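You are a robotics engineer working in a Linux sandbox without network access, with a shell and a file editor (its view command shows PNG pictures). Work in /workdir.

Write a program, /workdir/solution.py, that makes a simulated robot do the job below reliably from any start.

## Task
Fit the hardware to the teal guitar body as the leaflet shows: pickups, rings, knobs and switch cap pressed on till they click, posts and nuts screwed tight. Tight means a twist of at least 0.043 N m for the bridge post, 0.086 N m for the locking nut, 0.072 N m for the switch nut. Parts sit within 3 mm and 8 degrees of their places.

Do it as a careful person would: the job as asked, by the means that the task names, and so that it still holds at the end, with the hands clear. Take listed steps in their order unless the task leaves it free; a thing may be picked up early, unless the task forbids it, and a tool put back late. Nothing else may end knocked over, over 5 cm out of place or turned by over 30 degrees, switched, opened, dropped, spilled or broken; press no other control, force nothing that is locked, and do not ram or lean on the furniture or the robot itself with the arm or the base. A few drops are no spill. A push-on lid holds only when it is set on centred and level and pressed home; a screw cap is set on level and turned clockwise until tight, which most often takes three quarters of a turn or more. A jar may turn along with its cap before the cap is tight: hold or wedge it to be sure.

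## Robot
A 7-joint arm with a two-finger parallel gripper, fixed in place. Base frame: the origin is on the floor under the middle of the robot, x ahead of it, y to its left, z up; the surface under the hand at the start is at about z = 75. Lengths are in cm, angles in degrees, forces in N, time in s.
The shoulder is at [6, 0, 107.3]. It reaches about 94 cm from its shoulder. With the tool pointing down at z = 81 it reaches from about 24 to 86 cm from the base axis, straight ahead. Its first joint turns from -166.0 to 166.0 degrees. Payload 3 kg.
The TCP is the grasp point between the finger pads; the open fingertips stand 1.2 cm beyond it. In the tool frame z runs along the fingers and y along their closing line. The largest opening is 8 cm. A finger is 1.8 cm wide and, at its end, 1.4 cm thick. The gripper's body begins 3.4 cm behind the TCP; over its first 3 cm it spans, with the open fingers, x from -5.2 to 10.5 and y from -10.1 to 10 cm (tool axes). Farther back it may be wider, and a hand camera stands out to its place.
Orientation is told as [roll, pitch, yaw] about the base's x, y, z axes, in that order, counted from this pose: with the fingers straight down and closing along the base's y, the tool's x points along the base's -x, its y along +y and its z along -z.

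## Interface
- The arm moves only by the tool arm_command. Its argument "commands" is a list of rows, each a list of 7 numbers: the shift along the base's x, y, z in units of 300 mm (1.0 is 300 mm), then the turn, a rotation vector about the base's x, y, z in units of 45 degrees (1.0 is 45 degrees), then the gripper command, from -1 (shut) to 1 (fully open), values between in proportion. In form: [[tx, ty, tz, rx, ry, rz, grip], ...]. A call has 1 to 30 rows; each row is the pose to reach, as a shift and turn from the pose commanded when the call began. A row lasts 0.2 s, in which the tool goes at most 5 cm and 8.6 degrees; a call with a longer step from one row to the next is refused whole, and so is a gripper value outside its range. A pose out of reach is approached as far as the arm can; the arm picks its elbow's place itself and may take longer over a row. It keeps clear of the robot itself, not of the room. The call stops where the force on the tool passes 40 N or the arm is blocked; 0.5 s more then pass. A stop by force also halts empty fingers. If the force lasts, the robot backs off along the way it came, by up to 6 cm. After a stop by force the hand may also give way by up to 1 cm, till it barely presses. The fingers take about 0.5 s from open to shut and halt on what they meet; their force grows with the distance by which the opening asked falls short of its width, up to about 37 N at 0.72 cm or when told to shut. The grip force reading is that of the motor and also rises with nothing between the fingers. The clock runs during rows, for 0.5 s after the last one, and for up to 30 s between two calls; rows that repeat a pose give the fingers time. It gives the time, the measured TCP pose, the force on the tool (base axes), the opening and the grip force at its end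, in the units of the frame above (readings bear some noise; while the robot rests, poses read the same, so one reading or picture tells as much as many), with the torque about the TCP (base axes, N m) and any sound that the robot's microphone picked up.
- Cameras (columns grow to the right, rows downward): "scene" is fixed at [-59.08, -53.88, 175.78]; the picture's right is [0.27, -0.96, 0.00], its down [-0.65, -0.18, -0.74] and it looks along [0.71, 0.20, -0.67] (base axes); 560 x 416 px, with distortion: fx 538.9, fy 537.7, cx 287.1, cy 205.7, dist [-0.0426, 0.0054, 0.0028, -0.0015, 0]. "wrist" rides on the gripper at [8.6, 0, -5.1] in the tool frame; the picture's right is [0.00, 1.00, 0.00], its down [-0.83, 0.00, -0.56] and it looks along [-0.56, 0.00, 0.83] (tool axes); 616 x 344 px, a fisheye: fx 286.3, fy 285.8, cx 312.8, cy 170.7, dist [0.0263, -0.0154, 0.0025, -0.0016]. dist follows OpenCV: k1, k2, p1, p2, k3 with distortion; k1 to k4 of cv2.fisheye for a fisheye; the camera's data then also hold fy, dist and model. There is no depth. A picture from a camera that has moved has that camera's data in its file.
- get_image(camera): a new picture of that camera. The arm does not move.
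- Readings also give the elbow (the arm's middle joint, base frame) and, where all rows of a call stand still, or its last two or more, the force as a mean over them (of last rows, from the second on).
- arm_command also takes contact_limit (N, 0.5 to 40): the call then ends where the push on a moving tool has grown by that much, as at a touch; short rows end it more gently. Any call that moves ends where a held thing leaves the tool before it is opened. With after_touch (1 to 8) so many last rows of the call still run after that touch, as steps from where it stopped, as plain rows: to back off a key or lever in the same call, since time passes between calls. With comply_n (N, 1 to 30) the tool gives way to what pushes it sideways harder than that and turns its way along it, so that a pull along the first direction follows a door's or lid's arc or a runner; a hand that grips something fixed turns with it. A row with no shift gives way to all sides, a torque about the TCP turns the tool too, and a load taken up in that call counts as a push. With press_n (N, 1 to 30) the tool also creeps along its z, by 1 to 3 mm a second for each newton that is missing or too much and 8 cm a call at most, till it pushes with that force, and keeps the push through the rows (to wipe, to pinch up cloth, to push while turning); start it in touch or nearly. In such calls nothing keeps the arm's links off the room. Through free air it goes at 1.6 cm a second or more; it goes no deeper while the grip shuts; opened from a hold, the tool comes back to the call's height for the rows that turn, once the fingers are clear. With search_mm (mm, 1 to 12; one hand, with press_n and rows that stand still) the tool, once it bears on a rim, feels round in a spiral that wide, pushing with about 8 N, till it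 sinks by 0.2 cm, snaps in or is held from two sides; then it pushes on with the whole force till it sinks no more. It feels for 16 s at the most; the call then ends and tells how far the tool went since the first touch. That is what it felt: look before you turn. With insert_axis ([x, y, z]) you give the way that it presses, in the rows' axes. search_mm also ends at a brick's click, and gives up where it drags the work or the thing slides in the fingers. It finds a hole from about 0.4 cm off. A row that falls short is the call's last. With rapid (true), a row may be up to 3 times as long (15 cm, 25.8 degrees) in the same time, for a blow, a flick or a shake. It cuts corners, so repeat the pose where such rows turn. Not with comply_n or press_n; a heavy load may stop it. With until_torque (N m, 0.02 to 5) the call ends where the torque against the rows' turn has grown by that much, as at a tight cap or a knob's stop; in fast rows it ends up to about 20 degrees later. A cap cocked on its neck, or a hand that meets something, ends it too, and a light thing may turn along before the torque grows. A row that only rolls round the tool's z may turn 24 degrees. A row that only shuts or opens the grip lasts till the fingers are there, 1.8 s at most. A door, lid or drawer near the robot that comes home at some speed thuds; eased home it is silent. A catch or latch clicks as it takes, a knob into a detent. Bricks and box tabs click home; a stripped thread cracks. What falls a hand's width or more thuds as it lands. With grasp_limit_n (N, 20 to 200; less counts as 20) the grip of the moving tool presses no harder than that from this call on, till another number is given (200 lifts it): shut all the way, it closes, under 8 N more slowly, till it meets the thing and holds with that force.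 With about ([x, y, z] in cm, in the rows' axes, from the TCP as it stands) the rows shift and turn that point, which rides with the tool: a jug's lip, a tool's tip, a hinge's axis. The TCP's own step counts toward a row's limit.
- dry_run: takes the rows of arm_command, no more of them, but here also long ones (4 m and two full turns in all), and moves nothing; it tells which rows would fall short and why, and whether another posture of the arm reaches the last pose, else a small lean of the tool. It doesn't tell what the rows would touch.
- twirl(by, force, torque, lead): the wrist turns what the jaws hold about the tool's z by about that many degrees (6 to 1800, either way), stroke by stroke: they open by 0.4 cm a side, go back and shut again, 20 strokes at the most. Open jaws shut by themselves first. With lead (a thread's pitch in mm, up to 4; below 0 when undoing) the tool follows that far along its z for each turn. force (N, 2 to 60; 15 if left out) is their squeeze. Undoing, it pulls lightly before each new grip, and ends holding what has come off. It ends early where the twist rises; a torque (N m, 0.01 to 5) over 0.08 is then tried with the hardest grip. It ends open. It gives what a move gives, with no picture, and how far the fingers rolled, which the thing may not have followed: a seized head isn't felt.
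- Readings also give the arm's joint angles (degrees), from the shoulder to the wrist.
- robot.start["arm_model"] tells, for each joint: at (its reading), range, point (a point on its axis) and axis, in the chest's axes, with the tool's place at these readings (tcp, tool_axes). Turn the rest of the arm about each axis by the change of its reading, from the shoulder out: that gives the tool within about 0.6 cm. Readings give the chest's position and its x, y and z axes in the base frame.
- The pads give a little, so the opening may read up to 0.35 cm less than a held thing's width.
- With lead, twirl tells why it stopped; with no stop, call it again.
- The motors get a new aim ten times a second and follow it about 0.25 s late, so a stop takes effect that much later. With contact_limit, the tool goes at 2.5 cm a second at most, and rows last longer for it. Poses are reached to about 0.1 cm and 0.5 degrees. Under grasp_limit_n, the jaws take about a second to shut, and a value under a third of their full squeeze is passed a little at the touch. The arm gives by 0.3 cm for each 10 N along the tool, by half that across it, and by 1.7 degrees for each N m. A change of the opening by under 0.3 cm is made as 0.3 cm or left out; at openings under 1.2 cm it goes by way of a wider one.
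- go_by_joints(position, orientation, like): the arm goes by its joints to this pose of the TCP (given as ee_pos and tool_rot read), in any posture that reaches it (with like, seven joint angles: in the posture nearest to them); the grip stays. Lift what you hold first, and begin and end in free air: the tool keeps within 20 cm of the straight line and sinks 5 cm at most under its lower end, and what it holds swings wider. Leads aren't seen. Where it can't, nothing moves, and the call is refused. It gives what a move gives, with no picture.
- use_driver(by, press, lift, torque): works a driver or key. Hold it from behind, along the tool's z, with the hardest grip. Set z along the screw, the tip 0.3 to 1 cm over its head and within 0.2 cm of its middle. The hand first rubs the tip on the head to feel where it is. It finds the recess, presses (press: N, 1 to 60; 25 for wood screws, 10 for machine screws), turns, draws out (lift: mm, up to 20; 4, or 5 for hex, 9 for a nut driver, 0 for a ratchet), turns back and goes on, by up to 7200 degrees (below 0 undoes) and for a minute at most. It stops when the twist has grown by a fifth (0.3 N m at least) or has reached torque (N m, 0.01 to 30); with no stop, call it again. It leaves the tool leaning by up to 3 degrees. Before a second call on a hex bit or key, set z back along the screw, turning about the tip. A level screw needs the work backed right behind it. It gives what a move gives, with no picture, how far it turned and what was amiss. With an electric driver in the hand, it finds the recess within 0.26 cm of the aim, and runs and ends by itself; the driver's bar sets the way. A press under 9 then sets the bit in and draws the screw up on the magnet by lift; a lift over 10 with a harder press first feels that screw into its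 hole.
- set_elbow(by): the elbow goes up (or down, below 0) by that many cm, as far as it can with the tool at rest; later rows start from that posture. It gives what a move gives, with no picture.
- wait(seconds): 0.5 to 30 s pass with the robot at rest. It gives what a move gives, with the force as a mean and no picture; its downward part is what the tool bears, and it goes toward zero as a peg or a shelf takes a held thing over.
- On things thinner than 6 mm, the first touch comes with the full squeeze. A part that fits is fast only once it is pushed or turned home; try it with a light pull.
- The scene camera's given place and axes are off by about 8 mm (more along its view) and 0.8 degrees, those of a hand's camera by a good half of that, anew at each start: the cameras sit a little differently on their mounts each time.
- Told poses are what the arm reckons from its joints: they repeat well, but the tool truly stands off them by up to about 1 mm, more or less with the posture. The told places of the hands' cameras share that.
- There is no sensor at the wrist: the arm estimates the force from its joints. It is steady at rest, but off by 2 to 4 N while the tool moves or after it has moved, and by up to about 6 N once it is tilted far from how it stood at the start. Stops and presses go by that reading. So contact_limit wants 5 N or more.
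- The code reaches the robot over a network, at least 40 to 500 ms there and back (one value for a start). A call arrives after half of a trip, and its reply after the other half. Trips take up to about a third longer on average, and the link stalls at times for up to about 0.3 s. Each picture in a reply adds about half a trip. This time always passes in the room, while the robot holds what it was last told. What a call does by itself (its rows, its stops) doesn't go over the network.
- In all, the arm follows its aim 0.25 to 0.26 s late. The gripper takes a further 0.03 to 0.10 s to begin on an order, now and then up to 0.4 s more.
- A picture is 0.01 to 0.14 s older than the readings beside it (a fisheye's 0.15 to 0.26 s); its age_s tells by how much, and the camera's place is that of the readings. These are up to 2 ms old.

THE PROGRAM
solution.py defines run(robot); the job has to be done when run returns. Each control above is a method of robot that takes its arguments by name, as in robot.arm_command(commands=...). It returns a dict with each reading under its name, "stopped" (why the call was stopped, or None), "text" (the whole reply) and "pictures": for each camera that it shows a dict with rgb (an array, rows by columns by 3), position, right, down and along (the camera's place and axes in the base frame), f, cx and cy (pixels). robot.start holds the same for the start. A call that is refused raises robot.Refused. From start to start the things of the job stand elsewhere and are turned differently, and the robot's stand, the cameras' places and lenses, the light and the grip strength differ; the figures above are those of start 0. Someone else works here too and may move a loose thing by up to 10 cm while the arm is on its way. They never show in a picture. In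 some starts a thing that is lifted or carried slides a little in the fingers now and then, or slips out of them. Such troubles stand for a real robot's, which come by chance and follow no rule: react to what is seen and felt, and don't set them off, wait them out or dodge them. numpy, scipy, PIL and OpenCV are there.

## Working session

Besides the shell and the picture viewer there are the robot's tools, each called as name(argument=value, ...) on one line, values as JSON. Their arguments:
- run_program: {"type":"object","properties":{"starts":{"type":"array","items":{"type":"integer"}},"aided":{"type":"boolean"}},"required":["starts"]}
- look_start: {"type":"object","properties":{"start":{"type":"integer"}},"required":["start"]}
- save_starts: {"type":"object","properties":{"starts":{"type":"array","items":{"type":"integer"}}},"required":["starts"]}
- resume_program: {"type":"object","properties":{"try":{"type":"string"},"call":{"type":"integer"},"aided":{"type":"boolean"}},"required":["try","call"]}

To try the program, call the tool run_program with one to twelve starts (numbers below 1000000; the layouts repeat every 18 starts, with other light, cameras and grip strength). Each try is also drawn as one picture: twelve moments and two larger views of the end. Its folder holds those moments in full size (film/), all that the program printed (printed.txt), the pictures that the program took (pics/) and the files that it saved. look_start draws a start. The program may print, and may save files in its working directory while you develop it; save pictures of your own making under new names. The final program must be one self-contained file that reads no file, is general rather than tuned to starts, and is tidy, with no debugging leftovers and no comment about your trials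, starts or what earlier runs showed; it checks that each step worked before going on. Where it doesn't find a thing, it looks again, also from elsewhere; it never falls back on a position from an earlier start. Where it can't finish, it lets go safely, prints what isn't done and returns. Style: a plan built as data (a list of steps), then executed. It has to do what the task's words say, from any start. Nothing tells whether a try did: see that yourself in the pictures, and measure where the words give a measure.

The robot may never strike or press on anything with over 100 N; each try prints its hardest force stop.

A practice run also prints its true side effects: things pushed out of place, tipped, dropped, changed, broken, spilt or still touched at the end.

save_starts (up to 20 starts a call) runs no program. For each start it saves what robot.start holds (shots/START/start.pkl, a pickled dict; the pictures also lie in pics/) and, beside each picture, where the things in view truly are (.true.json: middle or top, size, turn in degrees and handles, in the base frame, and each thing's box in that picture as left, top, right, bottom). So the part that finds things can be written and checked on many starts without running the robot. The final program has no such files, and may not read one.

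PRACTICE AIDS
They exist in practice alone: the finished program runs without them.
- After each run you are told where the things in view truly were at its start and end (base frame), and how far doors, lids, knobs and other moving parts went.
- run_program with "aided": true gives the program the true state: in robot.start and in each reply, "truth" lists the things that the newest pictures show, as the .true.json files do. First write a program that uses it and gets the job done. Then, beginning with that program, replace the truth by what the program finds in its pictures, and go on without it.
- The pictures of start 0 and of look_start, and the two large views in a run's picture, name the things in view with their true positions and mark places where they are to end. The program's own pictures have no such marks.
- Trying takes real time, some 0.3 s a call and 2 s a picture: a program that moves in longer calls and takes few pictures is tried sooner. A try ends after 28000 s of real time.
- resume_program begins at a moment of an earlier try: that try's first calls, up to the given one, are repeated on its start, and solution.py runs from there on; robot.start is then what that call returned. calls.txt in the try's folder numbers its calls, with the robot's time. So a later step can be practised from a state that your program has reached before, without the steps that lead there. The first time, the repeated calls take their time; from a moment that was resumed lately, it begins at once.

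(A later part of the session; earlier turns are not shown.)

```bash
cd /workdir && cat src/85_fitting.py src/90_plan.py; cat exp/log.py exp/only.py build.sh dev/lg.sh dev/rl.py
```

```text
# ---------------------------------------------------------------- fitting a part

class Thread(NamedTuple):
    """lead is in mm for each turn, torque in N m."""
    lead: float
    torque: float


LAID, PRESSED = "laid", "pressed"
HOPS = sorted((0.15 * (i * X + j * turn(Z, 60) @ X) for i in range(-3, 4) for j in range(-3, 4) if abs(i + j) < 4),
              key=lambda hop: (round(np.linalg.norm(hop) / 0.15), heading(hop)))[1:]


class Step(NamedTuple):
    """One part to fit at a place on the body.

    The heights are those of the part's foot over the body's top: where it bears on the rim of its mate, under which
    it has entered, and where it is home. tips is how far over the foot the fingertips hold it, pin the width there if
    it is less than the part's, and straddle the opening with which they feel its top at the end.
    """
    shape: Shape
    place: tuple
    fastening: object
    rim: float
    entered: float
    home: float
    tips: float
    pin: float = 0.0
    straddle: float = 0.0


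class Fitter:
    def __init__(self, robot):
        self.arm = Arm(robot)
        self.eye = Eye(robot, self.arm)
        self.scene = self.eye.scene
        self.hand = Hand(self.arm, self.scene)

    def persist(self, action, tries):
        """Does something, and after trouble gets the hand clear and begins it anew."""
        for left in reversed(range(tries)):
            try:
                return action()
            except Trouble as trouble:
                print(f"  trouble: {trouble}")
                self.get_clear()
                if not left:
                    raise

    def get_clear(self):
        for _ in range(3):
            try:
                return self.hand.get_clear()
            except Trouble as trouble:
                print(f"  trouble: {trouble}")

    def fit(self, step, part):
        """A part that is found fast at its place, after trouble, is only fastened further."""
        grasp = self.make_ready(part, step)
        self.arm.clicked = False
        fast = not self.hand.take(part, grasp)
        if not fast:
            self.enter(step)
        elif not self.at_place(self.arm.tool.p, step):
            raise Trouble(f"the {part.shape.name} does not come free")
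        if step.fastening == PRESSED:
            self.press_home()
        elif step.fastening != LAID:
            self.screw_home(step)
        self.hand.release(step.shape.size[0] + 0.5)
        if not (step.fastening == PRESSED and self.arm.clicked):
            self.check_top(step, part)
        if step.fastening == PRESSED and not (self.arm.clicked or fast):
            raise Trouble(f"the {part.shape.name} did not click")
        part.seat = Frame((*step.place, step.home + step.shape.size[2] / 2))
        self.scene.move_body(self.scene.body)
        self.arm.shift(3 * Z, 0.6)

    def at_place(self, point, step):
        return np.linalg.norm(self.scene.body.local(point)[:2] - step.place) < 0.9

    def choose(self, step):
        """Of like parts, one that is ready, else the topmost."""
        def merit(part):
            return 10 * bool(self.fitting_grasp(part, step)) + part.frame.p[2] if part.frame else 0

        return max((part for part in self.scene.parts if part.shape is step.shape and not part.seat), key=merit)

    def fitting_grasp(self, part, step):
        pitch = attitude_at(self.arm, self.scene.body, step.place)[0]
        return grasp_for_fitting(self.arm, self.scene.relief(part), part, step.pin or step.shape.size[0], step.tips, pitch)

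    def make_ready(self, part, step):
        """Moves and turns a part till it stands upright with room for the fingers, and gives the grasp for it."""
        for _ in range(9):
            self.eye.locate(part)
            if self.at_place(part.frame.p, step) and abs(part.frame.up[2]) > 0.95:
                part.frame = Frame(part.frame.p, self.scene.body.R)
            grasp = self.fitting_grasp(part, step)
            if grasp:
                return grasp
            self.hand.rearrange(part)
        raise Trouble(f"the {part.shape.name} would not stand upright")

    def foot(self):
        """The height of the held part's foot over the body's top."""
        return self.arm.tool(self.hand.hold.p)[2] - self.hand.part.shape.size[2] / 2 - self.scene.body.p[2]

    def hover(self, place, height, attitude):
        """Brings the held part's foot to this height over a place on the body."""
        middle = self.scene.body((*place, height + self.hand.part.shape.size[2] / 2))
        return self.hand.go(np.r_[middle - tool_frame([0, 0, 0, 0, *attitude])(self.hand.hold.p), 0, attitude])

    def gauge(self, attitude):
        """Finds how deep the part sits in the jaws, by a touch of its foot on the body's top."""
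        self.hover(BARE_SPOT, 0.8, attitude)
        if not self.arm.touch(1.4) or abs(self.foot()) > 0.6:
            raise Trouble("the part does not sit in the jaws as it should")
        self.hand.hold.p[2] += self.foot()

    def lower(self, step):
        """Lowers the held part till it bears on something. Tells whether it has entered."""
        self.arm.touch(self.foot() - step.home + 0.3)
        return self.foot() < step.entered

    def enter(self, step):
        """Brings the held part to its mate, and seeks the way in where it bears on the rim."""
        scene, shallow = self.scene, step.rim - step.entered < 0.2
        attitude = attitude_at(self.arm, scene.body, step.place)
        start = max(step.rim, scene.relief().height(scene.body((*step.place, 0))) - scene.body.p[2]) + 0.7
        for reach in (3, 5):
            self.eye.track_body(attitude[1], self.hand.load)
            if shallow:
                self.gauge(attitude)
            self.arm.settle(self.hover(step.place, start, attitude))
            if self.lower(step) or (self.hop_in(step) if shallow else self.slide_in(step, reach)):
                return
            if not self.hand.lift(start - self.foot()):
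                return
        raise Trouble(f"the {step.shape.name} did not go in")

    def hop_in(self, step):
        """For a mate too shallow to be felt by sliding: tries place after place round the aim."""
        arm, aim = self.arm, self.arm.pose
        for hop in HOPS:
            above = np.r_[aim[:2] + hop[:2], arm.pose[2] + 0.25, aim[3:]]
            below = shifted(above, (step.entered - self.foot() - 0.6) * Z)
            arm.follow([shifted(arm.pose, 0.25 * Z), above, above] + line(above, below, 0.1), contact_limit=5)
            if self.foot() < step.entered + 0.03 and self.lower(step):
                return True
        return False

    def slide_in(self, step, reach):
        """Pushes lightly and gives way to the sides; where that does not help, feels round in a spiral."""
        for _ in range(3):
            before = self.foot()
            self.arm.rest(4, press_n=6, comply_n=2, insert_axis=[0, 0, -1])
            if self.foot() > max(before - 0.15, step.entered):
                self.arm.rest(3, press_n=5, search_mm=reach, insert_axis=[0, 0, -1])
            if self.lower(step):
                return True
            if self.foot() > before - 0.15:
                break
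        return False

    def press_home(self):
        for force in (22, 29):
            if not self.arm.clicked:
                self.arm.shift(-1.6 * Z, 0.08, contact_limit=force)

    def screw_home(self, step):
        """A part that was held by its pin is turned by its wheel."""
        arm = self.arm
        if step.pin:
            arm.jaws(step.shape.size[0] + 1)
            arm.shift((0.3 - step.tips) * Z, 0.2, contact_limit=6)
            self.hand.hold.p[2] -= step.tips - 0.3
        if not any(arm.twirl(by=720, force=15, **step.fastening._asdict()) for _ in range(5)):
            raise Trouble(f"the {step.shape.name} did not get tight")

    def check_top(self, step, part):
        """Feels that the part's top is where it belongs. One that stands too high is pressed with the fingertips."""
        arm, top = self.arm, self.scene.body.p[2] + step.home + step.shape.size[2]

        def tips():
            return arm.tool((-PAD * (abs(arm.pose[4]) > 5), 0, TIP))

        arm.shift((max(top, part.points[:, 2].max()) + 0.8 - tips()[2]) * Z, 0.5)
        arm.jaws(step.straddle)
        if abs(arm.pose[4]) > 5:
            arm.shift((part.frame.p - tips()) * (1, 1, 0))
        felt = arm.touch(tips()[2] - top + 0.4)
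        if felt and step.fastening == PRESSED and tips()[2] < top + 0.5:
            self.press_home()
        elif felt and step.fastening == LAID and tips()[2] > top + 0.25:
            arm.shift(-1.5 * Z, 0.1, contact_limit=10)
        if not felt or abs(tips()[2] - top) > 0.25:
            raise Trouble(f"the {step.shape.name} is not home")


# ---------------------------------------------------------------- the plan

PLAN = [
    *(Step(POST, place, Thread(0.5, 0.085), rim=0.55, entered=0.47, home=0.08, tips=1.25, pin=0.4) for place in BUSHINGS),
    Step(TAILPIECE, (STUDS[0][0], 0), LAID, rim=2.2, entered=0.8, home=0.33, tips=0.3),
    *(Step(LOCKING_NUT, place, Thread(0.9, 0.12), rim=2.2, entered=2.15, home=1.45, tips=0.3) for place in STUDS),
    Step(BRIDGE, (BUSHINGS[0][0], 0), LAID, rim=2.1, entered=1.45, home=1.07, tips=0.25),
    Step(CHROME_PICKUP, (NECK_CAVITY, 0), PRESSED, rim=0.0, entered=-0.55, home=-1.0, tips=1.35),
    Step(BLACK_PICKUP, (BRIDGE_CAVITY, 0), PRESSED, rim=0.0, entered=-0.55, home=-1.0, tips=1.35),
    *(Step(RING, (x, 0), PRESSED, rim=1.2, entered=0.5, home=0.05, tips=0.25, straddle=4.2) for x in (NECK_CAVITY, BRIDGE_CAVITY)),
    Step(PLATE, SWITCH, LAID, rim=0.85, entered=0.5, home=0.0, tips=-0.15, straddle=1.9),
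    Step(SWITCH_NUT, SWITCH, Thread(1.0, 0.11), rim=0.85, entered=0.8, home=0.2, tips=0.15, straddle=1.25),
    Step(CAP, SWITCH, PRESSED, rim=2.3, entered=2.05, home=1.4, tips=0.5),
    *(Step(KNOB, place, PRESSED, rim=1.15, entered=0.8, home=0.2, tips=0.35) for place in POTS),
]


def run(robot):
    to_do = list(PLAN)
    try:
        fitter = Fitter(robot)
        fitter.persist(fitter.eye.set_up, 3)
        while to_do:
            fitter.persist(functools.partial(fitter.fit, to_do[0], fitter.choose(to_do[0])), 7)
            print(f"fitted: {to_do.pop(0).shape.name}")
        fitter.arm.shift(12 * Z, 3.0)
    except Trouble as trouble:
        print(f"Stopped, since {trouble}. Not done: {', '.join(step.shape.name for step in to_do) or 'nothing'}.")


# ================= development logging
import pickle, time, traceback, builtins
LOG=None; TRUTH=[]; SHOTS=[]; EVID=[]; STATE={}
def L(*a): builtins.print('%6.0f'%STATE.get('t',0),*a,file=LOG,flush=True)
def print(*a): L('##',*a); 
np.set_printoptions(suppress=True,precision=2,linewidth=200)
NM={POST:'bridge post',TAILPIECE:'tailpiece',LOCKING_NUT:'locking nut',BRIDGE:'bridge',CHROME_PICKUP:'chrome pickup',BLACK_PICKUP:'black pickup',RING:'pickup ring',PLATE:'switch plate',SWITCH_NUT:'switch nut',CAP:'switch cap',KNOB:'control knob'}
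def ft(F): return None if F is None else (F.p.copy(),F.R.copy())
def snap(sc): return dict(body=ft(sc.body),edge=ft(sc.edge),sheet=ft(sc.sheet),size=sc.sheet_size,racks={k:ft(v) for k,v in sc.racks.items()},tint=sc.tint,parts=[(ft(p.frame),ft(p.seat)) for p in sc.parts])
def nearest(shape,P):
    T=[t for t in TRUTH if t['name']==NM[shape]]
    return min(T,key=lambda t:np.linalg.norm(t['centre']-P)) if T else None
def wrapm(cls,name,after=None,before=None):
    old=getattr(cls,name)
    def new(self,*a,**k):
        if before: before(self,*a,**k)
        r=old(self,*a,**k)
        if after: after(self,r,*a,**k)
        return r
    setattr(cls,name,new)
class Spy:
    def __init__(s,robot): s._r=robot; s.start=robot.start; s.Refused=robot.Refused; s.n=0
    def __getattr__(s,name):
        f=getattr(s._r,name)
        def g(**k):
            s.n+=1; STATE['n']=s.n
            try: r=f(**k)
            except s.Refused as e: L('REFUSED',name,str(e)[:150]); raise
            if 't' in r: STATE['t']=r['t']
            if name=='get_image':
                if 'truth' in r: TRUTH[:]=r['truth']
                STATE['cam']={a:b for a,b in r['pictures'][k['camera']].items() if a!='rgb'}
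            else:
                o={a:b for a,b in k.items() if a not in('commands','position','orientation','like')}
                ex=[l[:70] for l in r['text'].split('\n') if l.startswith(('heard','the tool went','fingers rolled')) or 'out of reach' in l]
                st=(r['stopped'] or '').replace('the force on the tool changed by as much as','TOUCH')[:60]
                if set(o)-{'contact_limit'} or ex or (st and o.get('contact_limit')!=5) or 'passed' in st:
                    sc=STATE.get('sc'); P=sc.body.local(r['ee_pos']) if sc else r['ee_pos']
                    L('    #%d'%s.n,','.join('%s=%s'%x for x in o.items()),P,'F',np.round(r.get('mean force',r['ft_force']),0),'w',r['grip_width'],*ex,st,np.round(r['joint angles']).astype(int) if name in('twirl','set_elbow') or 'limit' in st else '')
            return r
        return g
def a_pic(s,v,load=None): v.index=len(SHOTS); SHOTS.append(dict(cam=STATE['cam'],n=STATE['n'],pose=s.arm.pose.copy(),width=s.arm.width,truth=list(TRUTH),joints=s.arm.joints.copy(),mount=ft(s.mount_error)))
wrapm(Eye,'picture',a_pic)
def a_ev(s,r,views,scene,centre,reach,cell,*sought): EVID.append(dict(views=[(v.index,ft(v.frame)) for v in views],scene=snap(scene),centre=centre,reach=reach,cell=cell,sought=[scene.parts.index(p) for p in sought],t=STATE['t']))
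wrapm(Evidence,'__init__',a_ev)
def tb():
    b=[t for t in TRUTH if 'body' in t['name']]
    return b and level_frame(*b[0]['centre'][:2],79.2,b[0]['yaw']+180)@Frame((-1.15,-.1,0))
def desc(sc,shape,F):
    t=nearest(shape,F.p); s='%s at %s r%d tilt %.0f'%(shape.name,sc.body.local(F.p).round(1),np.hypot(F.p[0]-6,F.p[1]),angle_between(F.up,Z))
    return s+(' TRUE tilt %d err %s'%(t['tilt'],(F.p-t['centre']).round(1)) if t else '')
def a_close(s,r,part): L('  close e%d'%(len(EVID)-1),desc(s.scene,part.shape,r[0]),'q %.2f'%r[1])
wrapm(Eye,'look_closely',a_close)
def a_stock(s,r,views,centre,missing,*a): L('  stock e%d'%(len(EVID)-1),s.scene.body.local(centre).round(0),len(views),'views; sought',[(p.shape.name,bool(p.frame)) for p in missing] if len(missing)<3 else len(missing),'missing',[p.shape.name for p in s.scene.parts if not p.frame])
wrapm(Eye,'take_stock',a_stock)
def b_setup(s): STATE['sc']=s.scene
def a_setup(s,r): L('set up: body',s.scene.body.p,'yaw %.1f'%s.scene.body.yaw,'r%d'%np.hypot(s.scene.body.p[0]-6,s.scene.body.p[1]),'mount',s.mount_error.p,Rotation.from_matrix(s.mount_error.R).as_rotvec(degrees=True),'cpu %d'%time.process_time())
wrapm(Eye,'set_up',a_setup,b_setup)
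def b_track(s,*a): STATE['b']=s.scene.body
def a_track(s,r,yaw,load):
    b=s.scene.body; h=STATE['hand']; t=h.part and nearest(h.part.shape,s.arm.pose[:3])
    L('  track',STATE['b'].local(b.p)[:2],'%.2f'%wrap(b.yaw-STATE['b'].yaw),'yaw',round(wrap(yaw-b.yaw)),'n',STATE.get('count'),('held true-est %s tilt %d'%(s.arm.tool.local(t['centre'])-h.hold.p,t['tilt'])) if t else '')
wrapm(Eye,'track_body',a_track,b_track)
_fr=fit_rims
def fit_rims(*a):
    r=_fr(*a); STATE['count']=r[2]
    if len(a)>3: L('  calibration',len(a[0]),'views',r[2],'z %.2f'%r[0].p[2],'yaw %.2f'%r[0].yaw)
    return r
def b_fit(s,step,part): STATE['hand']=s.hand; L('FIT',step.shape.name,step.place,'call',STATE['n'],'cpu %d'%time.process_time()); dump()
wrapm(Fitter,'fit',None,b_fit)
def b_set(s,pose): STATE['e0']=(pose-s.pose)[:3]; STATE['n0']=STATE['n']
wrapm(Arm,'settle',lambda s,r,pose:L('   settle',STATE['e0'],(pose-s.pose)[:3],STATE['n']-STATE['n0']),b_set)
wrapm(Fitter,'hop_in',lambda s,r,st:L('  hops',STATE['n']-STATE['h0'],r),lambda s,st:STATE.update(h0=STATE['n']))
wrapm(Fitter,'gauge',lambda s,r,yaw:L('  gauge dz %.2f'%(s.hand.hold.p[2]-STATE['hz'])),lambda s,yaw:STATE.update(hz=s.hand.hold.p[2]))
def a_enter(s,r,step): L('  entered h %.2f'%s.foot(),'off',s.scene.body.local(s.arm.tool(s.hand.hold.p))[:2]-step.place)
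wrapm(Fitter,'enter',a_enter)
def a_touch(s,r,depth):
    h=STATE.get('hand'); sc=STATE['sc']
    L('   touch',r,'tips %.2f'%(s.pose[2]-TIP-sc.body.p[2]),'foot %.2f'%(s.tool(h.load)[:,2].min()-sc.body.p[2]) if h and h.part else '')
wrapm(Arm,'touch',a_touch)
def b_close(s,part,g): L('  grasp pitch %.0f roll %.0f w %.1f open %.1f'%(np.degrees(np.arcsin(g.tool.R[2,0])),np.degrees(np.arcsin(g.tool.R[2,1])),g.width,g.opening),'part in tool',g.tool.local(part.frame.p))
wrapm(Hand,'close_on',lambda s,r,*a:L('   width',s.arm.width),b_close)
wrapm(Hand,'set_down',None,lambda s,tool:L('  set down at',s.scene.body.local(tool.p).round(1),'r%d'%np.hypot(tool.p[0]-6,tool.p[1]),'pitch %.0f'%np.degrees(np.arcsin(tool.R[2,0])),'tilt %.0f'%angle_between((tool@s.hold).up,Z)))
wrapm(Hand,'topple',None,lambda s,*a:L('  TOPPLE'))
wrapm(Hand,'drag',None,lambda s,*a:L('  DRAG'))
_route=route
def route(arm,goal,*a):
    try: return _route(arm,goal,*a)
    except Trouble: L('  NOROUTE',arm.pose.tolist(),arm.joints.tolist(),goal.round(2).tolist(),a[2]); raise
def dump(): pickle.dump(dict(shots=SHOTS,evid=EVID,scene=snap(STATE['sc'])),open('log.pkl','wb'))
_run=run
def run(robot):
    global LOG; LOG=open('log.txt','w'); t0=time.time()
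    if 'only' in globals(): PLAN[:]=only(robot)
    try: _run(Spy(robot))
    except Exception: L(traceback.format_exc()); builtins.print(traceback.format_exc()[-400:])
    dump(); L('END cpu %d real %d'%(time.process_time(),time.time()-t0))
    T=[l[7:].strip() for l in open('log.txt') if '##' in l or 'END' in l]
    builtins.print(sum('fitted:' in l for l in T),'fitted,',sum('trouble:' in l for l in T),'troubles;',*[l[:110] for l in T if 'Stopped' in l or 'END' in l])
KEY={44.79: 0, 48.17: 1, 4.74: 2, 43.64: 3, 36.92: 4, 42.05: 5, 45.4: 6, 47.78: 7, 37.25: 8, 30.84: 9, 51.71: 10, 33.85: 11, 26.89: 12, 39.88: 13, 37.73: 14, 28.81: 15, 42.41: 16, 52.03: 17}
FULL=list(PLAN)
def only(robot):
    k=KEY[robot.start['ee_pos'][0]]
    return [FULL[i] for i in SUB.get(k,range(16))]
#!/bin/bash
# build.sh [extra files]: solution.py = src/*.py + extras
cd /workdir; cat src/*.py > lib.py; cat lib.py "$@" > solution.py; python3 -m py_compile solution.py && wc -l solution.py
#!/bin/bash
# lg.sh run start [from] [to]
cat /workdir/runs/$(printf %03d $1)_start$2/log.txt | sed 's/stopped in row [0-9]*: //; s/ was asked.*//; s/the tool went since the first touch/went/; s/it sank and bears again.*/sank/; s/the twist at the wrist.*/TIGHT/; s/(the readings.*//; s/  */ /g; s/by=720,force=15,//; s/fingers rolled: //' | awk -v a=${3:-0} -v b=${4:-99999} '$1+0>=a && $1+0<=b' | cut -c1-150
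import sys,pickle,glob,time,json; sys.path.insert(0,'/workdir')
from lib import *
np.set_printoptions(suppress=True,precision=2,linewidth=200)
class FakeRobot:
    def __init__(s,n): s.start=pickle.load(open(f'/workdir/shots/{n%18}/start.pkl','rb'))
def fr(f): return None if f is None else Frame(*f)
class Run:
    def __init__(s,run,start):
        s.d=f'/workdir/runs/{run:03d}_start{start}'; s.log=pickle.load(open(s.d+'/log.pkl','rb')); s.pics=sorted(glob.glob(s.d+'/pics/*wrist.png'),key=lambda p:int(p.split('/')[-1].split('_')[0])); s.start=start
        s.pics=s.pics[len(s.pics)-len(s.log['shots']):] if len(s.pics)==len(s.log['shots'])+1 else s.pics
    def arm(s): return Arm(FakeRobot(s.start))
    def view(s,i,frame=None):
        sh=s.log['shots'][i]; v=View(dict(sh['cam'],rgb=cv2.imread(s.pics[i])[...,::-1].copy())); v.usable=unblocked(v,tool_frame(sh['pose']),sh['width'])
        return v.moved(Frame(*frame)) if frame else v.corrected(Frame(*sh['mount']))
    def scene(s,e=None):
        n=s.log['scene'] if e is None else s.log['evid'][e]['scene']; sc=Scene(fr(n['body'])); sc.edge=fr(n['edge']); sc.sheet=fr(n['sheet']); sc.sheet_size=n['size']; sc.racks={k:fr(v) for k,v in n['racks'].items()}; sc.tint=n['tint']
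        for p,(f,t) in zip(sc.parts,n['parts']): p.frame=fr(f); p.seat=fr(t)
        return sc
    def views(s,e): return [s.view(*v) for v in s.log['evid'][e]['views']]
    def evidence(s,e):
        E=s.log['evid'][e]; sc=s.scene(e); return Evidence(s.views(e),sc,E['centre'],E['reach'],E['cell'],*[sc.parts[i] for i in E['sought']]),sc,E
    def truth(s,e): return [t for v in s.log['evid'][e]['views'] for t in s.log['shots'][v[0]]['truth']]
def crop(v,P,half=40,scale=3,marks=None):
    im=v.rgb[...,::-1].copy(); c=v.project(np.array(P)).round().astype(int); im=cv2.copyMakeBorder(im,*[400]*4,0); x,y=np.clip(c+400,half,[1300,1000])
    im=cv2.resize(im[y-half:y+half,x-half:x+half],None,fx=scale,fy=scale,interpolation=cv2.INTER_CUBIC)
    if marks is not None:
        for p in (v.project(marks)-c+half+.5)*scale: cv2.circle(im,tuple(p.astype(int)),1,(0,255,0),-1)
    return im
def sheet(ims,cols,out):
    ims=ims+[ims[0]*0]*(-len(ims)%cols); cv2.imwrite('/workdir/pics/'+out,np.vstack([np.hstack(ims[i:i+cols]) for i in range(0,len(ims),cols)]))
```

```bash
cd /workdir && cat src/40_shapes.py src/60_scene.py src/65_fit.py
```

```text
# ---------------------------------------------------------------- the shapes of the parts

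AIR, CHROME, CREAM, MIRROR, BLACK, GOLD, ORANGE, INLAY, HOLE, PIP = range(10)


def bar(material, width, length, corner, low, high, x=0.0, y=0.0):
    return material, width, length, corner, low, high, x, y


def disc(material, diameter, low, high, x=0.0, y=0.0):
    return bar(material, diameter, diameter, diameter / 2, low, high, x, y)


def spread_directions(count):
    z = 1 - (2 * np.arange(count) + 1) / count
    angle = np.arange(count) * np.pi * (3 - np.sqrt(5))
    return np.c_[np.sqrt(1 - z * z) * np.cos(angle), np.sqrt(1 - z * z) * np.sin(angle), z]


SIGHT_LINES = spread_directions(200)


class Shape:
    """A part built of upright bars and discs, each overwriting the earlier ones. Its origin is its middle, z is up.

    rests holds the directions of the part that can point up when it lies on a level top.
    """
    VOXEL = 0.05

    def __init__(self, name, size, rests, pieces):
        self.name, self.size, self.rests, self.pieces = name, np.array(size), unit(np.array(rests, float)), pieces
        self.round = size[0] == size[1]
        self.radius = np.linalg.norm(size) / 2
        self.pitch = 0.1 + 0.04 * self.radius

    def material(self, x, y, z):
        found = np.zeros(np.broadcast(x, y, z).shape, np.int8)
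        z = z + self.size[2] / 2
        for material, width, length, corner, low, high, at_x, at_y in self.pieces:
            beyond = np.hypot(np.maximum(np.abs(x - at_x) - width / 2 + corner, 0),
                              np.maximum(np.abs(y - at_y) - length / 2 + corner, 0))
            found[(beyond <= corner + 1e-6) & (z >= low) & (z <= high)] = material
        return found

    def voxels(self):
        """The part as small cubes, and their outer faces: place, normal and material of each."""
        axes = [np.arange(-size / 2 - self.VOXEL / 2, size / 2 + self.VOXEL, self.VOXEL) for size in self.size]
        voxels = self.material(*np.ix_(*axes))
        faces = []
        for axis, sign in itertools.product(range(3), (1, -1)):
            index = np.nonzero((voxels != AIR) & (np.roll(voxels, -sign, axis) == AIR))
            normals = np.tile(sign * np.eye(3)[axis], (len(index[0]), 1))
            places = np.stack([values[i] for values, i in zip(axes, index)], -1) + normals * self.VOXEL / 2
            faces.append(np.c_[places, normals, voxels[index]])
        return voxels, np.vstack(faces)

    def outline(self):
        """For each sight line: spots on the edges of the part and of its marks, then the stretch that each stands for."""
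        faces, count = self.voxels()[1], int(40 + 12 * self.radius)
        marks = faces[np.isin(faces[:, 6], (HOLE, INLAY)) & (faces[:, 5] != 0)]
        outlines = []
        for sight in SIGHT_LINES:
            edges = np.vstack([self.edges(some[:, :3], sight) for some in (faces, marks[marks[:, 5] * sight[2] > 0.4])])
            chosen = edges[np.linspace(0, len(edges), count, endpoint=False).astype(int)]
            outlines.append(np.vstack([chosen[:, :3], chosen[:, 3:] * len(edges) / count]))
        return np.array(outlines, np.float32)

    def edges(self, places, sight):
        """Those of the places that lie on their outline, each with the step to the next."""
        plane = turned_up(sight)[:2]
        columns, rows = np.rint((places @ plane.T + self.radius) / self.VOXEL + 3).astype(int).T
        seen = np.zeros((int(2 * self.radius / self.VOXEL) + 7,) * 2, np.int32)
        seen[rows, columns] = np.arange(len(places)) + 1
        filled = cv2.morphologyEx(np.uint8(seen > 0), cv2.MORPH_CLOSE, np.ones((3, 3), np.uint8))
        edges = [np.zeros((0, 6))]
        for loop in cv2.findContours(filled, cv2.RETR_LIST, cv2.CHAIN_APPROX_NONE)[0]:
            index, steps = seen[loop[:, 0, 1], loop[:, 0, 0]], (np.roll(loop, -3, 0) - np.roll(loop, 3, 0))[:, 0] / 6
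            edges.append(np.c_[places[index - 1], steps @ plane * self.VOXEL][index > 0])
        return np.vstack(edges)

    @functools.cache
    def skin(self, coarseness=1):
        """Spots of the surface: places, normals, the area that each shows along each sight line, and materials."""
        voxels, faces = self.voxels()
        outward = (faces[:, :2] * faces[:, 3:5]).sum(1) >= 0
        keys = np.c_[np.floor(faces[:, :3] / (self.pitch * coarseness) + 1e-3), faces[:, 5:], outward]
        _, group, counts = np.unique(keys, axis=0, return_inverse=True, return_counts=True)
        sums = np.stack([np.bincount(group.ravel(), column) for column in faces.T], -1)
        places, normals = sums[:, :3] / counts[:, None], unit(sums[:, 3:6])
        shown = np.tile(np.linalg.norm(sums[:, 3:6], axis=1) * self.VOXEL ** 2, (len(SIGHT_LINES), 1))
        for step in (0.15, 0.3, 0.5, 0.75, 1.0):
            ahead = places + 0.05 * normals + step * SIGHT_LINES[:, None]
            index = np.clip(np.rint((ahead + self.size / 2) / self.VOXEL + 0.5).astype(int), 0, np.array(voxels.shape) - 1)
            shown *= (voxels[tuple(np.moveaxis(index, -1, 0))] == AIR) | (SIGHT_LINES @ normals.T < 0.1)
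        return (*(a.astype(np.float32) for a in (places, normals, shown)), np.rint(sums[:, 6] / counts).astype(int))

    def nearest_rest(self, ups):
        """For directions of the part that point up: how far each is from the nearest of its rests, and that rest."""
        if self.round:
            ups = np.c_[np.hypot(ups[:, 0], ups[:, 1]), 0 * ups[:, 1], ups[:, 2]]
        alike = ups @ self.rests.T
        return np.degrees(np.arccos(alike.max(1).clip(-1, 1))), self.rests[alike.argmax(1)]

    @property
    def reversible(self):
        """Whether the part is the same upside down."""
        return all(piece[4] == 0 and piece[5] == self.size[2] for piece in self.pieces)

    def upright(self, frame):
        return (abs(frame.up[2]) if self.reversible else frame.up[2]) > np.cos(np.radians(1))

    @property
    def points(self):
        return self.skin()[0]


ENDS, SIDES = [Z, -Z], [X, -X]
POLES = [(x, y) for x in (-0.95, 0.95) for y in np.arange(-2.5, 2.6)]
POST = Shape("bridge post", (1.8, 1.8, 2.0), [Z, turn(Y, 37) @ Z, turn(Y, 125) @ Z], [
    disc(CHROME, 0.5, 0, 0.5), disc(CHROME, 1.8, 0.5, 1.0), disc(CHROME, 0.4, 1.0, 2.0)])
TAILPIECE = Shape("tailpiece", (1.8, 10.0, 1.1), ENDS + SIDES, [
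    bar(CHROME, 1.8, 10, 0.9, 0, 1.05), bar(CHROME, 1.7, 9.9, 0.85, 1.05, 1.1),
    *(disc(HOLE, 0.6, 0, 1.1, 0, y) for y in (-4.1, 4.1))])
LOCKING_NUT = Shape("locking nut", (1.6, 1.6, 1.2), ENDS + [X], [
    disc(BLACK, 1.6, 0, 1.2), disc(HOLE, 0.7, 0, 0.1)])
BRIDGE = Shape("bridge", (1.3, 8.7, 1.3), ENDS + SIDES, [
    bar(CHROME, 1.3, 8.7, 0.65, 0, 0.9), bar(CHROME, 1.2, 8.6, 0.6, 0.9, 1.0), bar(BLACK, 0.85, 6.2, 0, 0.9, 1.0),
    *(disc(HOLE, 0.45, 0.9, 1.0, 0, y) for y in (-3.7, 3.7)),
    *(bar(INLAY, 0.3, 0.85, 0, 1.0, 1.3, 0.2 * (i % 3 - 1), 1.04 * (i - 2.5)) for i in range(6))])
CHROME_PICKUP = Shape("chrome pickup", (3.8, 7.0, 2.2), ENDS + SIDES + [Y, -Y], [
    bar(CHROME, 3.8, 7, 0.3, 0, 2.15), bar(CHROME, 3.7, 6.9, 0.3, 2.15, 2.2),
    *(disc(HOLE, 0.5, 2.1, 2.2, *pole) for pole in POLES)])
BLACK_PICKUP = Shape("black pickup", (3.8, 7.0, 2.2), ENDS + SIDES + [Y, -Y], [
    bar(BLACK, 3.8, 7, 0.3, 0, 1.0), *(bar(BLACK, 1.9, 6.9, 0.95, 1.0, 2.2, x) for x in (-0.95, 0.95)),
    *(disc(PIP, 0.5, 2.1, 2.2, *pole) for pole in POLES)])
RING = Shape("pickup ring", (4.6, 9.0, 0.7), ENDS, [bar(CREAM, 4.6, 9, 0.2, 0, 0.7), bar(AIR, 3.9, 7.1, 0.3, 0, 0.7)])
PLATE = Shape("switch plate", (3.4, 3.4, 0.2), ENDS, [disc(CREAM, 3.4, 0, 0.2), disc(AIR, 1.3, 0, 0.2)])
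SWITCH_NUT = Shape("switch nut", (1.8, 1.8, 0.7), ENDS + [X], [disc(CHROME, 1.8, 0, 0.7), disc(AIR, 1.3, 0, 0.7)])
CAP = Shape("switch cap", (1.1, 1.1, 1.6), [Z, X], [
    *(disc(ORANGE, np.interp(z, (0, 0.7, 1.25, 1.45, 1.55), (0.8, 1.08, 1.1, 0.95, 0.7)), z, z + 0.05)
      for z in np.arange(0, 1.6, 0.05)), disc(HOLE, 0.4, 0, 0.1)])
KNOB = Shape("knob", (2.5, 2.5, 1.4), ENDS + [X], [
    *(disc(GOLD, diameter, 0, high) for diameter, high in ((2.5, 0.6), (2.4, 1.1), (2.3, 1.3), (2.15, 1.4))),
    disc(INLAY, 1.5, 1.3, 1.4), disc(HOLE, 0.62, 0, 0.1)])


# ---------------------------------------------------------------- what is known of the table

class Part:
    """A part and its frame, which is None while it is held or lost.

    A fitted part has a seat: its frame on the body. laid_along is where its top pointed when the hand set it down.
    """

    def __init__(self, shape, side, frame=None):
        self.shape, self.side, self.frame = shape, side, frame
        self.seat = self.last_seen = self.laid_along = None

    @property
    def points(self):
        return self.frame(self.shape.points)

    def lose(self, near):
        self.frame, self.last_seen, self.laid_along = None, near, None


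def at_height(points, z):
    return np.c_[points[:, :2], np.full(len(points), z)]


def circle(x, y, radius, z):
    angles = np.arange(12) * np.pi / 6
    return at_height(np.c_[x + radius * np.cos(angles), y + radius * np.sin(angles)], z)


def rectangle(size, x, y, z):
    return at_height(CORNERS * size[:2] + (x, y), z)


BUSHINGS = [(-3.8, -3.7), (-3.8, 3.7)]
STUDS = [(-8.6, -4.1), (-8.6, 4.1)]
POTS = [(-5.0, 9.8), (-10.2, 10.4), (-14.8, 7.6)]
SWITCH = (15.0, -8.4)
BODY_PINS = [(*place, radius, height) for places, radius, height in (
    (BUSHINGS, 0.6, 0.55), (STUDS, 0.7, 0.33), (STUDS, 0.3, 2.2), (POTS, 0.65, 0.2), (POTS, 0.3, 1.15),
    ([SWITCH], 0.6, 0.85), ([SWITCH], 0.2, 2.3)) for place in places]
BODY_HOLLOWS = [rectangle(CAVITY, x, 0, -1.0) for x in (BRIDGE_CAVITY, NECK_CAVITY)] + [rectangle((5.3, 5.7), 17.35, 0, -1.6)]
TAIL, NECK = -1, 1
RACK_PINS = {TAIL: [(4.7, -9.2, 0.5, 0.9), (4.7, -4.6, 0.5, 0.9)], NECK: [(4.5, 8.55, 0.5, 1.6), (-5.1, 8.55, 0.2, 1.0)]}
PEDESTAL = (4.5, 8.55, 1.1, 1.0)
TABLE = np.array([108.0, 48.0])
STOCK = ([(shape, TAIL) for shape in (KNOB, KNOB, KNOB, TAILPIECE, BRIDGE, LOCKING_NUT, LOCKING_NUT, POST, POST)] +
         [(shape, NECK) for shape in (CAP, BLACK_PICKUP, CHROME_PICKUP, RING, RING, PLATE, SWITCH_NUT)])


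class Scene:
    def __init__(self, body):
        self.body, self.racks, self.tint = body, {}, np.ones(3)
        self.parts = [Part(shape, side) for shape, side in STOCK]
        self.guess_bench()

    def guess_bench(self):
        """Until the leaflet is found, a wider and nearer one stands in for it."""
        self.edge = self.body @ Frame((0, 19.5, -BODY_THICKNESS))
        self.sheet = self.body @ Frame((2, -16, -BODY_THICKNESS), turn(Z, 180) @ turn(X, 90 - LEAFLET_LEAN))
        self.sheet_size = LEAFLET + (16, 0)

    @property
    def table(self):
        return self.body.p[2] - BODY_THICKNESS

    def move_body(self, body):
        self.body = body
        for part in self.parts:
            if part.seat:
                part.frame = body @ part.seat

    def others(self, *parts):
        return [part for part in self.parts if part.frame and part not in parts]

    def blocks(self):
        """What stands at each cavity."""
        return {x: [CAVITY] + [(*part.shape.size[:2], part.seat.p[2] + part.shape.size[2] / 2) for part in self.parts
                               if part.seat and part.seat.p[0] == x] for x in (BRIDGE_CAVITY, NECK_CAVITY)}

    def slabs(self):
        """The outlines of the tops that things can lie on, lowest first, each with the height that it stands on."""
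        slabs = [(rack(rectangle(RACK, 0, 0, 0)), self.table) for rack in self.racks.values()]
        slabs += [(rack(circle(*PEDESTAL)), rack.p[2]) for side, rack in self.racks.items() if side == NECK]
        return slabs + [(self.body(at_height(BODY_OUTLINE, 0)), self.table)]

    def pins(self):
        pins = [(rack(circle(*pin)), rack.p[2]) for side, rack in self.racks.items() for pin in RACK_PINS[side]]
        return pins + [(self.body(circle(*pin)), self.body.p[2]) for pin in BODY_PINS]

    def stand(self):
        """The corners of the lower part of the leaflet and of what props it."""
        sheet = self.sheet(rectangle((self.sheet_size[0] + 1.6, 10.6), 0, 5, 0.3))
        return np.vstack([sheet, at_height(self.sheet(rectangle(self.sheet_size + 1.6, 0, 15.5, 0)), self.table)])

    def on_table(self, points, margin):
        return (np.abs(self.edge.local(points)[..., :2] + (0, TABLE[1] / 2)) < TABLE / 2 - margin).all(-1)

    def on_body(self, points):
        return self.ground().height(points, 0.4) > self.table + 2.4

    def ground(self):
        """The table, the racks and the body."""
        return self.built(self.edge, self.body, *self.racks.values())

    def relief(self, *without):
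        """All that the hand must keep clear of."""
        parts = tuple((part.shape, part.frame) for part in self.others(*without))
        return self.built(self.edge, self.body, *self.racks.values(), sheet=self.sheet, parts=parts)

    @functools.lru_cache(3)
    def built(self, *frames, sheet=None, parts=()):
        """The frames tell one state of the scene from another."""
        relief = Relief(self.edge, self.table)
        for outline, _ in self.slabs():
            relief.add_prism(outline)
        for outline in BODY_HOLLOWS:
            relief.add_hollow(self.body(outline))
        if sheet:
            for outline, _ in self.pins():
                relief.add_prism(outline)
            for y in np.arange(0, self.sheet_size[1], 0.5):
                relief.add_prism(sheet(rectangle((self.sheet_size[0] + 0.6, 1.4), 0, y + 0.5, 0)))
            relief.add_prism(self.edge(rectangle((150, 30), 0, -TABLE[1] - 17.5, 100)))
        for shape, frame in parts:
            relief.add_points(frame(shape.points))
        return relief


# ---------------------------------------------------------------- finding a part in pictures

EDGE, EDGE_WIDTH = 10, 0.25
NEARBY = grid(*[(0, -0.3, 0.3, -0.6, 0.6)] * 2, [0])
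COMPASS = np.array([turn(Z, angle) @ X for angle in range(0, 360, 45)])


def wood_tint(views):
    colours = np.vstack([view.rgb[view.usable > 0][::7] for view in views]).astype(float)
    red, green, blue = colours.T
    wooden = (red > 1.12 * green) & (red < 1.8 * green) & (blue < 0.85 * green) & (blue > 0.3 * green) & (green > 25)
    return np.median(colours[wooden] / green[wooden, None], 0)


def ramp(values, middle, half_width):
    return np.clip((values - middle) / half_width, -1, 1)


def rate_materials(rgb, bare, cell):
    """For each material, how well each pixel fits it rather than the wood or the teal round it: about -1 to 1."""
    def blur(image, reach):
        size = int(reach / cell) | 1
        return cv2.blur(cv2.blur(image, (size, size)), (size, size))

    def round_about(image, weight, default):
        return (blur(image * weight, 2.5) + 0.02 * default) / (blur(weight, 2.5) + 0.02)

    r, g, b = np.moveaxis(cv2.GaussianBlur(rgb, (0, 0), 0.04 / cell), -1, 0)
    light = (r + g) / 2
    red, blue, shade = (r - g) / (light + 6), (b - light) / (light + 6), np.log(light + 6)
    teal = ramp(red, -0.5, -0.15)
    wood = (bare & (np.abs(red) < 0.1) & (blue > -0.45) & (blue < 0.2) & (light > 14)).astype(np.float32)
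    red, blue = red - round_about(red, wood, 0.02), blue - round_about(blue, wood, -0.09)
    around = round_about(light, np.maximum(wood, teal > 0), 45)
    lit, brown = light / around, (light - b / 1.5) / (0.4 * around)
    grey = (blue / 0.52 - red / 0.22) / 2
    rough = blur(np.abs(shade - blur(shade, 0.25)), 0.15)
    smooth = blur(shade, 0.15)
    ring = np.array([np.roll(smooth, np.rint(way[:2] * 0.53 / cell).astype(int), (0, 1)) for way in COMPASS])
    rated = np.zeros((EDGE + 6, *light.shape), np.float32)
    rated[CHROME] = ramp(grey, 0.35, 0.25)
    rated[CREAM] = np.minimum(rated[CHROME], ramp(lit, 0.55, 0.2))
    rated[BLACK] = np.minimum(ramp(np.maximum(brown, 0) + 0.3 * lit, 0.5, -0.35), ramp(lit, 1.0, -0.4))
    rated[ORANGE] = ramp(red, 0.25, 0.12)
    rated[GOLD] = np.minimum(ramp(blue, -0.3, -0.15), 0.5 - rated[ORANGE])
    rated[INLAY] = 0.5 - 0.4 * np.maximum(rated[GOLD], 0)
    for material, standing_out in ((HOLE, ring.min(0) - smooth), (PIP, smooth - ring.max(0))):
        rated[material] = 0.5 + 2 * ramp(cv2.dilate(standing_out, np.ones((int(0.2 / cell) | 1,) * 2)), 0.08, 0.2)
    rated = np.minimum(rated, 2.5 - 1.75 * (teal + 1))
    rated[MIRROR] = 0.5 * np.maximum(ramp(grey, 0.2, 0.25), ramp(rough, 0.06, 0.04))
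    looks = cv2.GaussianBlur(np.dstack([shade, 2 * red, blue]), (0, 0), 0.045 / cell)
    down, right = np.gradient(looks, cell, axis=(0, 1))
    across = np.array([np.linalg.norm(down * np.cos(a) - right * np.sin(a), axis=-1) for a in np.arange(6) * np.pi / 6])
    rated[EDGE:] = 2 * (np.tanh(across / 2.5) - np.tanh(np.roll(across, 3, 0) / 2.5))
    return rated


class Patch:
    """What a picture shows round a place, laid out on a level plane and rated for each material."""

    def __init__(self, view, scene, centre, reach, cell):
        self.eye, self.level, self.cell = view.frame.p.astype(np.float32), float(centre[2]), cell
        self.corner = (centre[:2] - reach).astype(np.float32)
        steps = np.arange(-reach, reach, cell)
        self.rgb, known = from_above(view, Frame(centre), steps, steps)
        self.size = len(steps)
        plain, self.heights = np.zeros(known.shape, np.uint8), np.zeros(known.shape, np.float32)
        self.draw(plain, scene.edge(rectangle(TABLE, 0, -TABLE[1] / 2 - 0.2, 0)), 1)
        for outline, foot in scene.slabs():
            for z in np.linspace(foot, outline[0, 2], 8):
                self.draw(self.heights, at_height(outline, z), z)
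        for outline in BODY_HOLLOWS:
            self.draw(self.heights, scene.body(at_height(outline, 0)), 0)
        for z in np.linspace(-BODY_THICKNESS, 0, 12):
            self.draw(plain, scene.body(at_height(BODY_OUTLINE * 1.01, z)), 0)
        self.draw(plain, scene.body(at_height(BODY_OUTLINE * 0.97, 0)), 1)
        for outline in BODY_HOLLOWS:
            cv2.polylines(plain, [np.stack(self.pixels(scene.body(at_height(outline, 0))), -1)], True, 0, int(0.2 / cell))
        for points in [scene.stand()] + [np.vstack([outline, at_height(outline, foot)]) for outline, foot in scene.pins()]:
            self.hide(plain, points)
        self.known = cv2.erode(np.uint8(known) & plain, np.ones((int(0.25 / cell) | 1,) * 2, np.uint8)) > 0
        rated = rate_materials(self.rgb / scene.tint.astype(np.float32), self.known, cell)
        self.known[[0, -1]] = self.known[:, [0, -1]] = False
        self.rated = np.rint(rated * self.known * 50).astype(np.int8)

    def pixels(self, points):
        share = (self.eye[2] - self.level) / np.maximum(self.eye[2] - points[..., 2], 1) / self.cell
        return [np.clip((points[..., i] - self.eye[i]) * share + (self.eye[i] - self.corner[i]) / self.cell + 0.5,
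                        -1e4, 1e4).astype(np.int32) for i in (0, 1)]

    def index(self, points):
        columns, rows = np.clip(self.pixels(points), 0, self.size - 1)
        return rows * self.size + columns

    def draw(self, image, outline, value):
        cv2.fillPoly(image, [np.stack(self.pixels(outline), -1)], float(value))

    def hide(self, image, points):
        cv2.fillConvexPoly(image, cv2.convexHull(np.stack(self.pixels(points), -1)), 0)

    def forget(self, points):
        """Takes out of the ratings what shows a thing that is known."""
        mask = np.zeros(self.known.shape, np.uint8)
        mask.flat[self.index(points)] = 1
        mask = cv2.dilate(mask, np.ones((int(0.45 / self.cell) | 1,) * 2, np.uint8))
        self.rated[:, mask > 0] = 0
        self.known &= mask == 0


class Evidence:
    """Some pictures of a place, against which poses of a part are rated."""

    def __init__(self, views, scene, centre, reach, cell, *sought):
        self.patches = [Patch(view, scene, centre, reach, cell) for view in views]
        self.ground, self.relief = scene.ground(), scene.relief(*sought)
        for part in scene.others(*sought):
            self.forget(part)

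    def forget(self, part):
        for patch in self.patches:
            patch.forget(part.points)

    def rate(self, shape, places, turns, coarseness):
        """For each pose, the area that looks like the part less the area that does not, and the area in view."""
        spots, normals, shown, materials = shape.skin(coarseness)
        places, turns = places.astype(np.float32), turns.astype(np.float32)
        points = spots @ turns.transpose(0, 2, 1) + places[:, None]
        rising = turns[:, 2] @ normals.T
        shiny = (materials == CHROME) | (materials == CREAM)
        score, area = np.zeros((2, len(places)))
        for patch in self.patches:
            sight = unit(patch.eye - places)
            local = np.einsum("kij,ki->kj", turns, sight)
            facing = np.maximum(local @ normals.T, 0)
            index, line = patch.index(points), (local @ SIGHT_LINES.T).argmax(1)
            weight = facing * shown[line] * (points[..., 2] > patch.heights.take(index) - 0.3)
            looks = np.where(shiny & (2 * facing * rising - sight[:, 2:] < 0.15), MIRROR, materials)
            rated = patch.rated.take(looks * patch.size ** 2 + index)
            score += (weight * (rated if coarseness < 3 else np.maximum(rated, 0))).sum(1) / 50
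            area += (weight * patch.known.take(index)).sum(1)
            if coarseness < 3:
                score += self.rate_outline(patch, shape.outline[line] @ turns.transpose(0, 2, 1), places, sight)
        return score, area

    @staticmethod
    def rate_outline(patch, outline, places, sight):
        spots, stretches = np.split(outline, 2, 1)
        points = spots + places[:, None]
        along = stretches[..., :2] - stretches[..., 2:] * (sight[:, :2] / sight[:, 2:])[:, None]
        way = np.rint(np.arctan2(along[..., 1], along[..., 0]) * 6 / np.pi).astype(np.int32) % 6
        index = patch.index(points)
        weight = np.hypot(along[..., 0], along[..., 1]) * sight[:, 2:] * (points[..., 2] > patch.heights.take(index) - 0.3)
        return EDGE_WIDTH * (weight * patch.rated.take((EDGE + way) * patch.size ** 2 + index)).sum(1) / 50

    def merit(self, shape, places, turns, coarseness):
        """The rating of each pose, less a charge for reaching into the ground or for a half that nothing bears."""
        score, area = self.rate(shape, places, turns, coarseness)
        spots = shape.skin(2)[0] @ turns.transpose(0, 2, 1)
        points = spots + places[:, None]
        sunk = np.maximum(-self.ground.gap(points, -0.2) - 0.08, 0)
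        gaps = points[..., 2] - self.relief.height(points, 0.2)
        afloat = np.max([np.where(spots @ way > -0.05, gaps, 9).min(1) for way in COMPASS], 0)
        upright = turns[:, 2, 2] > 0.7
        return score + area * (0.02 * upright - sunk - 0.5 * np.maximum(afloat - 0.1, 0))

    def improve(self, shape, places, turns, coarseness, steps, tilting):
        """Each pose goes, again and again, to the mean of the best poses scattered round it."""
        chance = np.random.default_rng(0)
        levers = np.array([np.hypot(*np.delete(shape.size, axis)) / 2.5 for axis in range(3)])
        count = len(places)

        def changed(turns, changes):
            small = changes / levers if tilting else changes[..., :1] * turns[..., 2, :] / levers[2]
            return turns @ Rotation.from_rotvec(small.reshape(-1, 3)).as_matrix().reshape(*small.shape, 3)

        for step in steps:
            changes = chance.normal(size=(count, 20 if tilting else 12, 6)) * step
            changes = np.concatenate([changes, -changes], 1)
            merits = self.merit(shape, (places[:, None] + changes[..., :3]).reshape(-1, 3),
                                changed(turns[:, None], changes[..., 3:]).reshape(-1, 3, 3), coarseness)
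            best = np.argsort(-merits.reshape(count, -1))[:, :7]
            change = np.einsum("k,nkc->nc", np.arange(7, 0, -1) / 28, changes[np.arange(count)[:, None], best])
            places, turns = places + change[:, :3], changed(turns, change[:, 3:])
        merits = self.merit(shape, places, turns, coarseness)
        order = np.argsort(-merits)
        return places[order], turns[order], merits[order]

    def seeds(self, shape, spots, up, count):
        """The likeliest poses, none of them alike, of the part at these spots with this direction of it on top."""
        yaws = np.arange(0, 180, 10) if not shape.round else [0] if abs(up[2]) > 0.99 else np.arange(0, 360, 45)
        turns = np.array([turn(Z, yaw) @ turned_up(up) for yaw in yaws])
        places, turns = np.repeat(spots, len(turns), 0), np.tile(turns, (len(spots), 1, 1))
        scores = np.zeros(len(places))
        for i in range(0, len(places), 1000):
            some = slice(i, i + 1000)
            points = shape.skin(3)[0] @ turns[some].transpose(0, 2, 1)
            places[some, 2] = self.ground.height(places[some], 0.2) - points[..., 2].min(1)
            places[some, 2] -= np.minimum(self.ground.gap(points + places[some, None], -0.2), 0) / 2
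            scores[some] = self.rate(shape, places[some], turns[some], 3)[0]
        chosen = []
        while len(chosen) < count and scores.max() > -1e9:
            chosen.append(scores.argmax())
            alike = np.abs(turns - turns[chosen[-1]]).max((1, 2)) < 0.8
            scores[alike & (np.linalg.norm(places - places[chosen[-1]], axis=1) < 0.5 + 0.3 * shape.radius)] = -1e9
        return places[chosen], turns[chosen]

    def search(self, shape, spots, count=2):
        """The best pose of the part at or near any of these spots, its merit, and its merit for each cm2 in view.

        A pose that leans on something has to fit clearly better than one of the part's own rests.
        """
        leaning = [turn(Y, 45), turn(Y, 135)] if shape.round else [turn(axis, 20) for axis in (X, -X, Y, -Y)]
        step_near = np.ptp(self.ground.height(spots[0] + shape.radius * COMPASS, 0.2)) > 0.3
        seeds = [self.seeds(shape, spots, up, count) for up in [*shape.rests, *(np.array(leaning * int(step_near)).reshape(-1, 3, 3) @ Z)]]
        found = []
        for tilting, some in ((False, seeds[:len(shape.rests)]), (True, seeds)):
            places, turns, _ = self.improve(shape, *map(np.concatenate, zip(*some)), 2, np.geomspace(0.35, 0.08, 10), tilting)
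            places, turns = np.r_[places[:3], places[:1]], np.r_[turns[:3], turns[:1] @ turn(Y, 180)]
            places, turns, merits = self.improve(shape, places, turns, 1, np.geomspace(0.12, 0.02, 10), tilting)
            frame, area = Frame(places[0], turns[0]), self.rate(shape, places[:1], turns[:1], 1)[1][0] + np.prod(shape.size[:2])
            doubt = 0 if not tilting else 0.04 if shape.nearest_rest(frame.R[2:])[0][0] > 7 and self.uneven(shape, frame) else 0.25
            found.append((merits[0] - area * doubt, frame, merits[0], merits[0] / area))
        return max(found, key=lambda entry: entry[0])[1:]

    def uneven(self, shape, frame):
        return np.ptp(self.relief.height(frame(shape.points), 0.2)) > 0.3

    def scan(self, shape, spots):
        """Like search, among many spots."""
        places, turns = self.seeds(shape, spots, Z, 12)
        scores = self.rate(shape, places, turns, 3)[0]
        apart = []
        for place in places[scores >= 0.5 * scores[0]]:
            if all(np.linalg.norm(place - other) > shape.radius for other in apart):
                apart.append(place)
        reach = max(1, shape.radius / 3)
        return max((self.search(shape, place + NEARBY * reach, 1) for place in apart[:3]), key=lambda found: found[1])
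```

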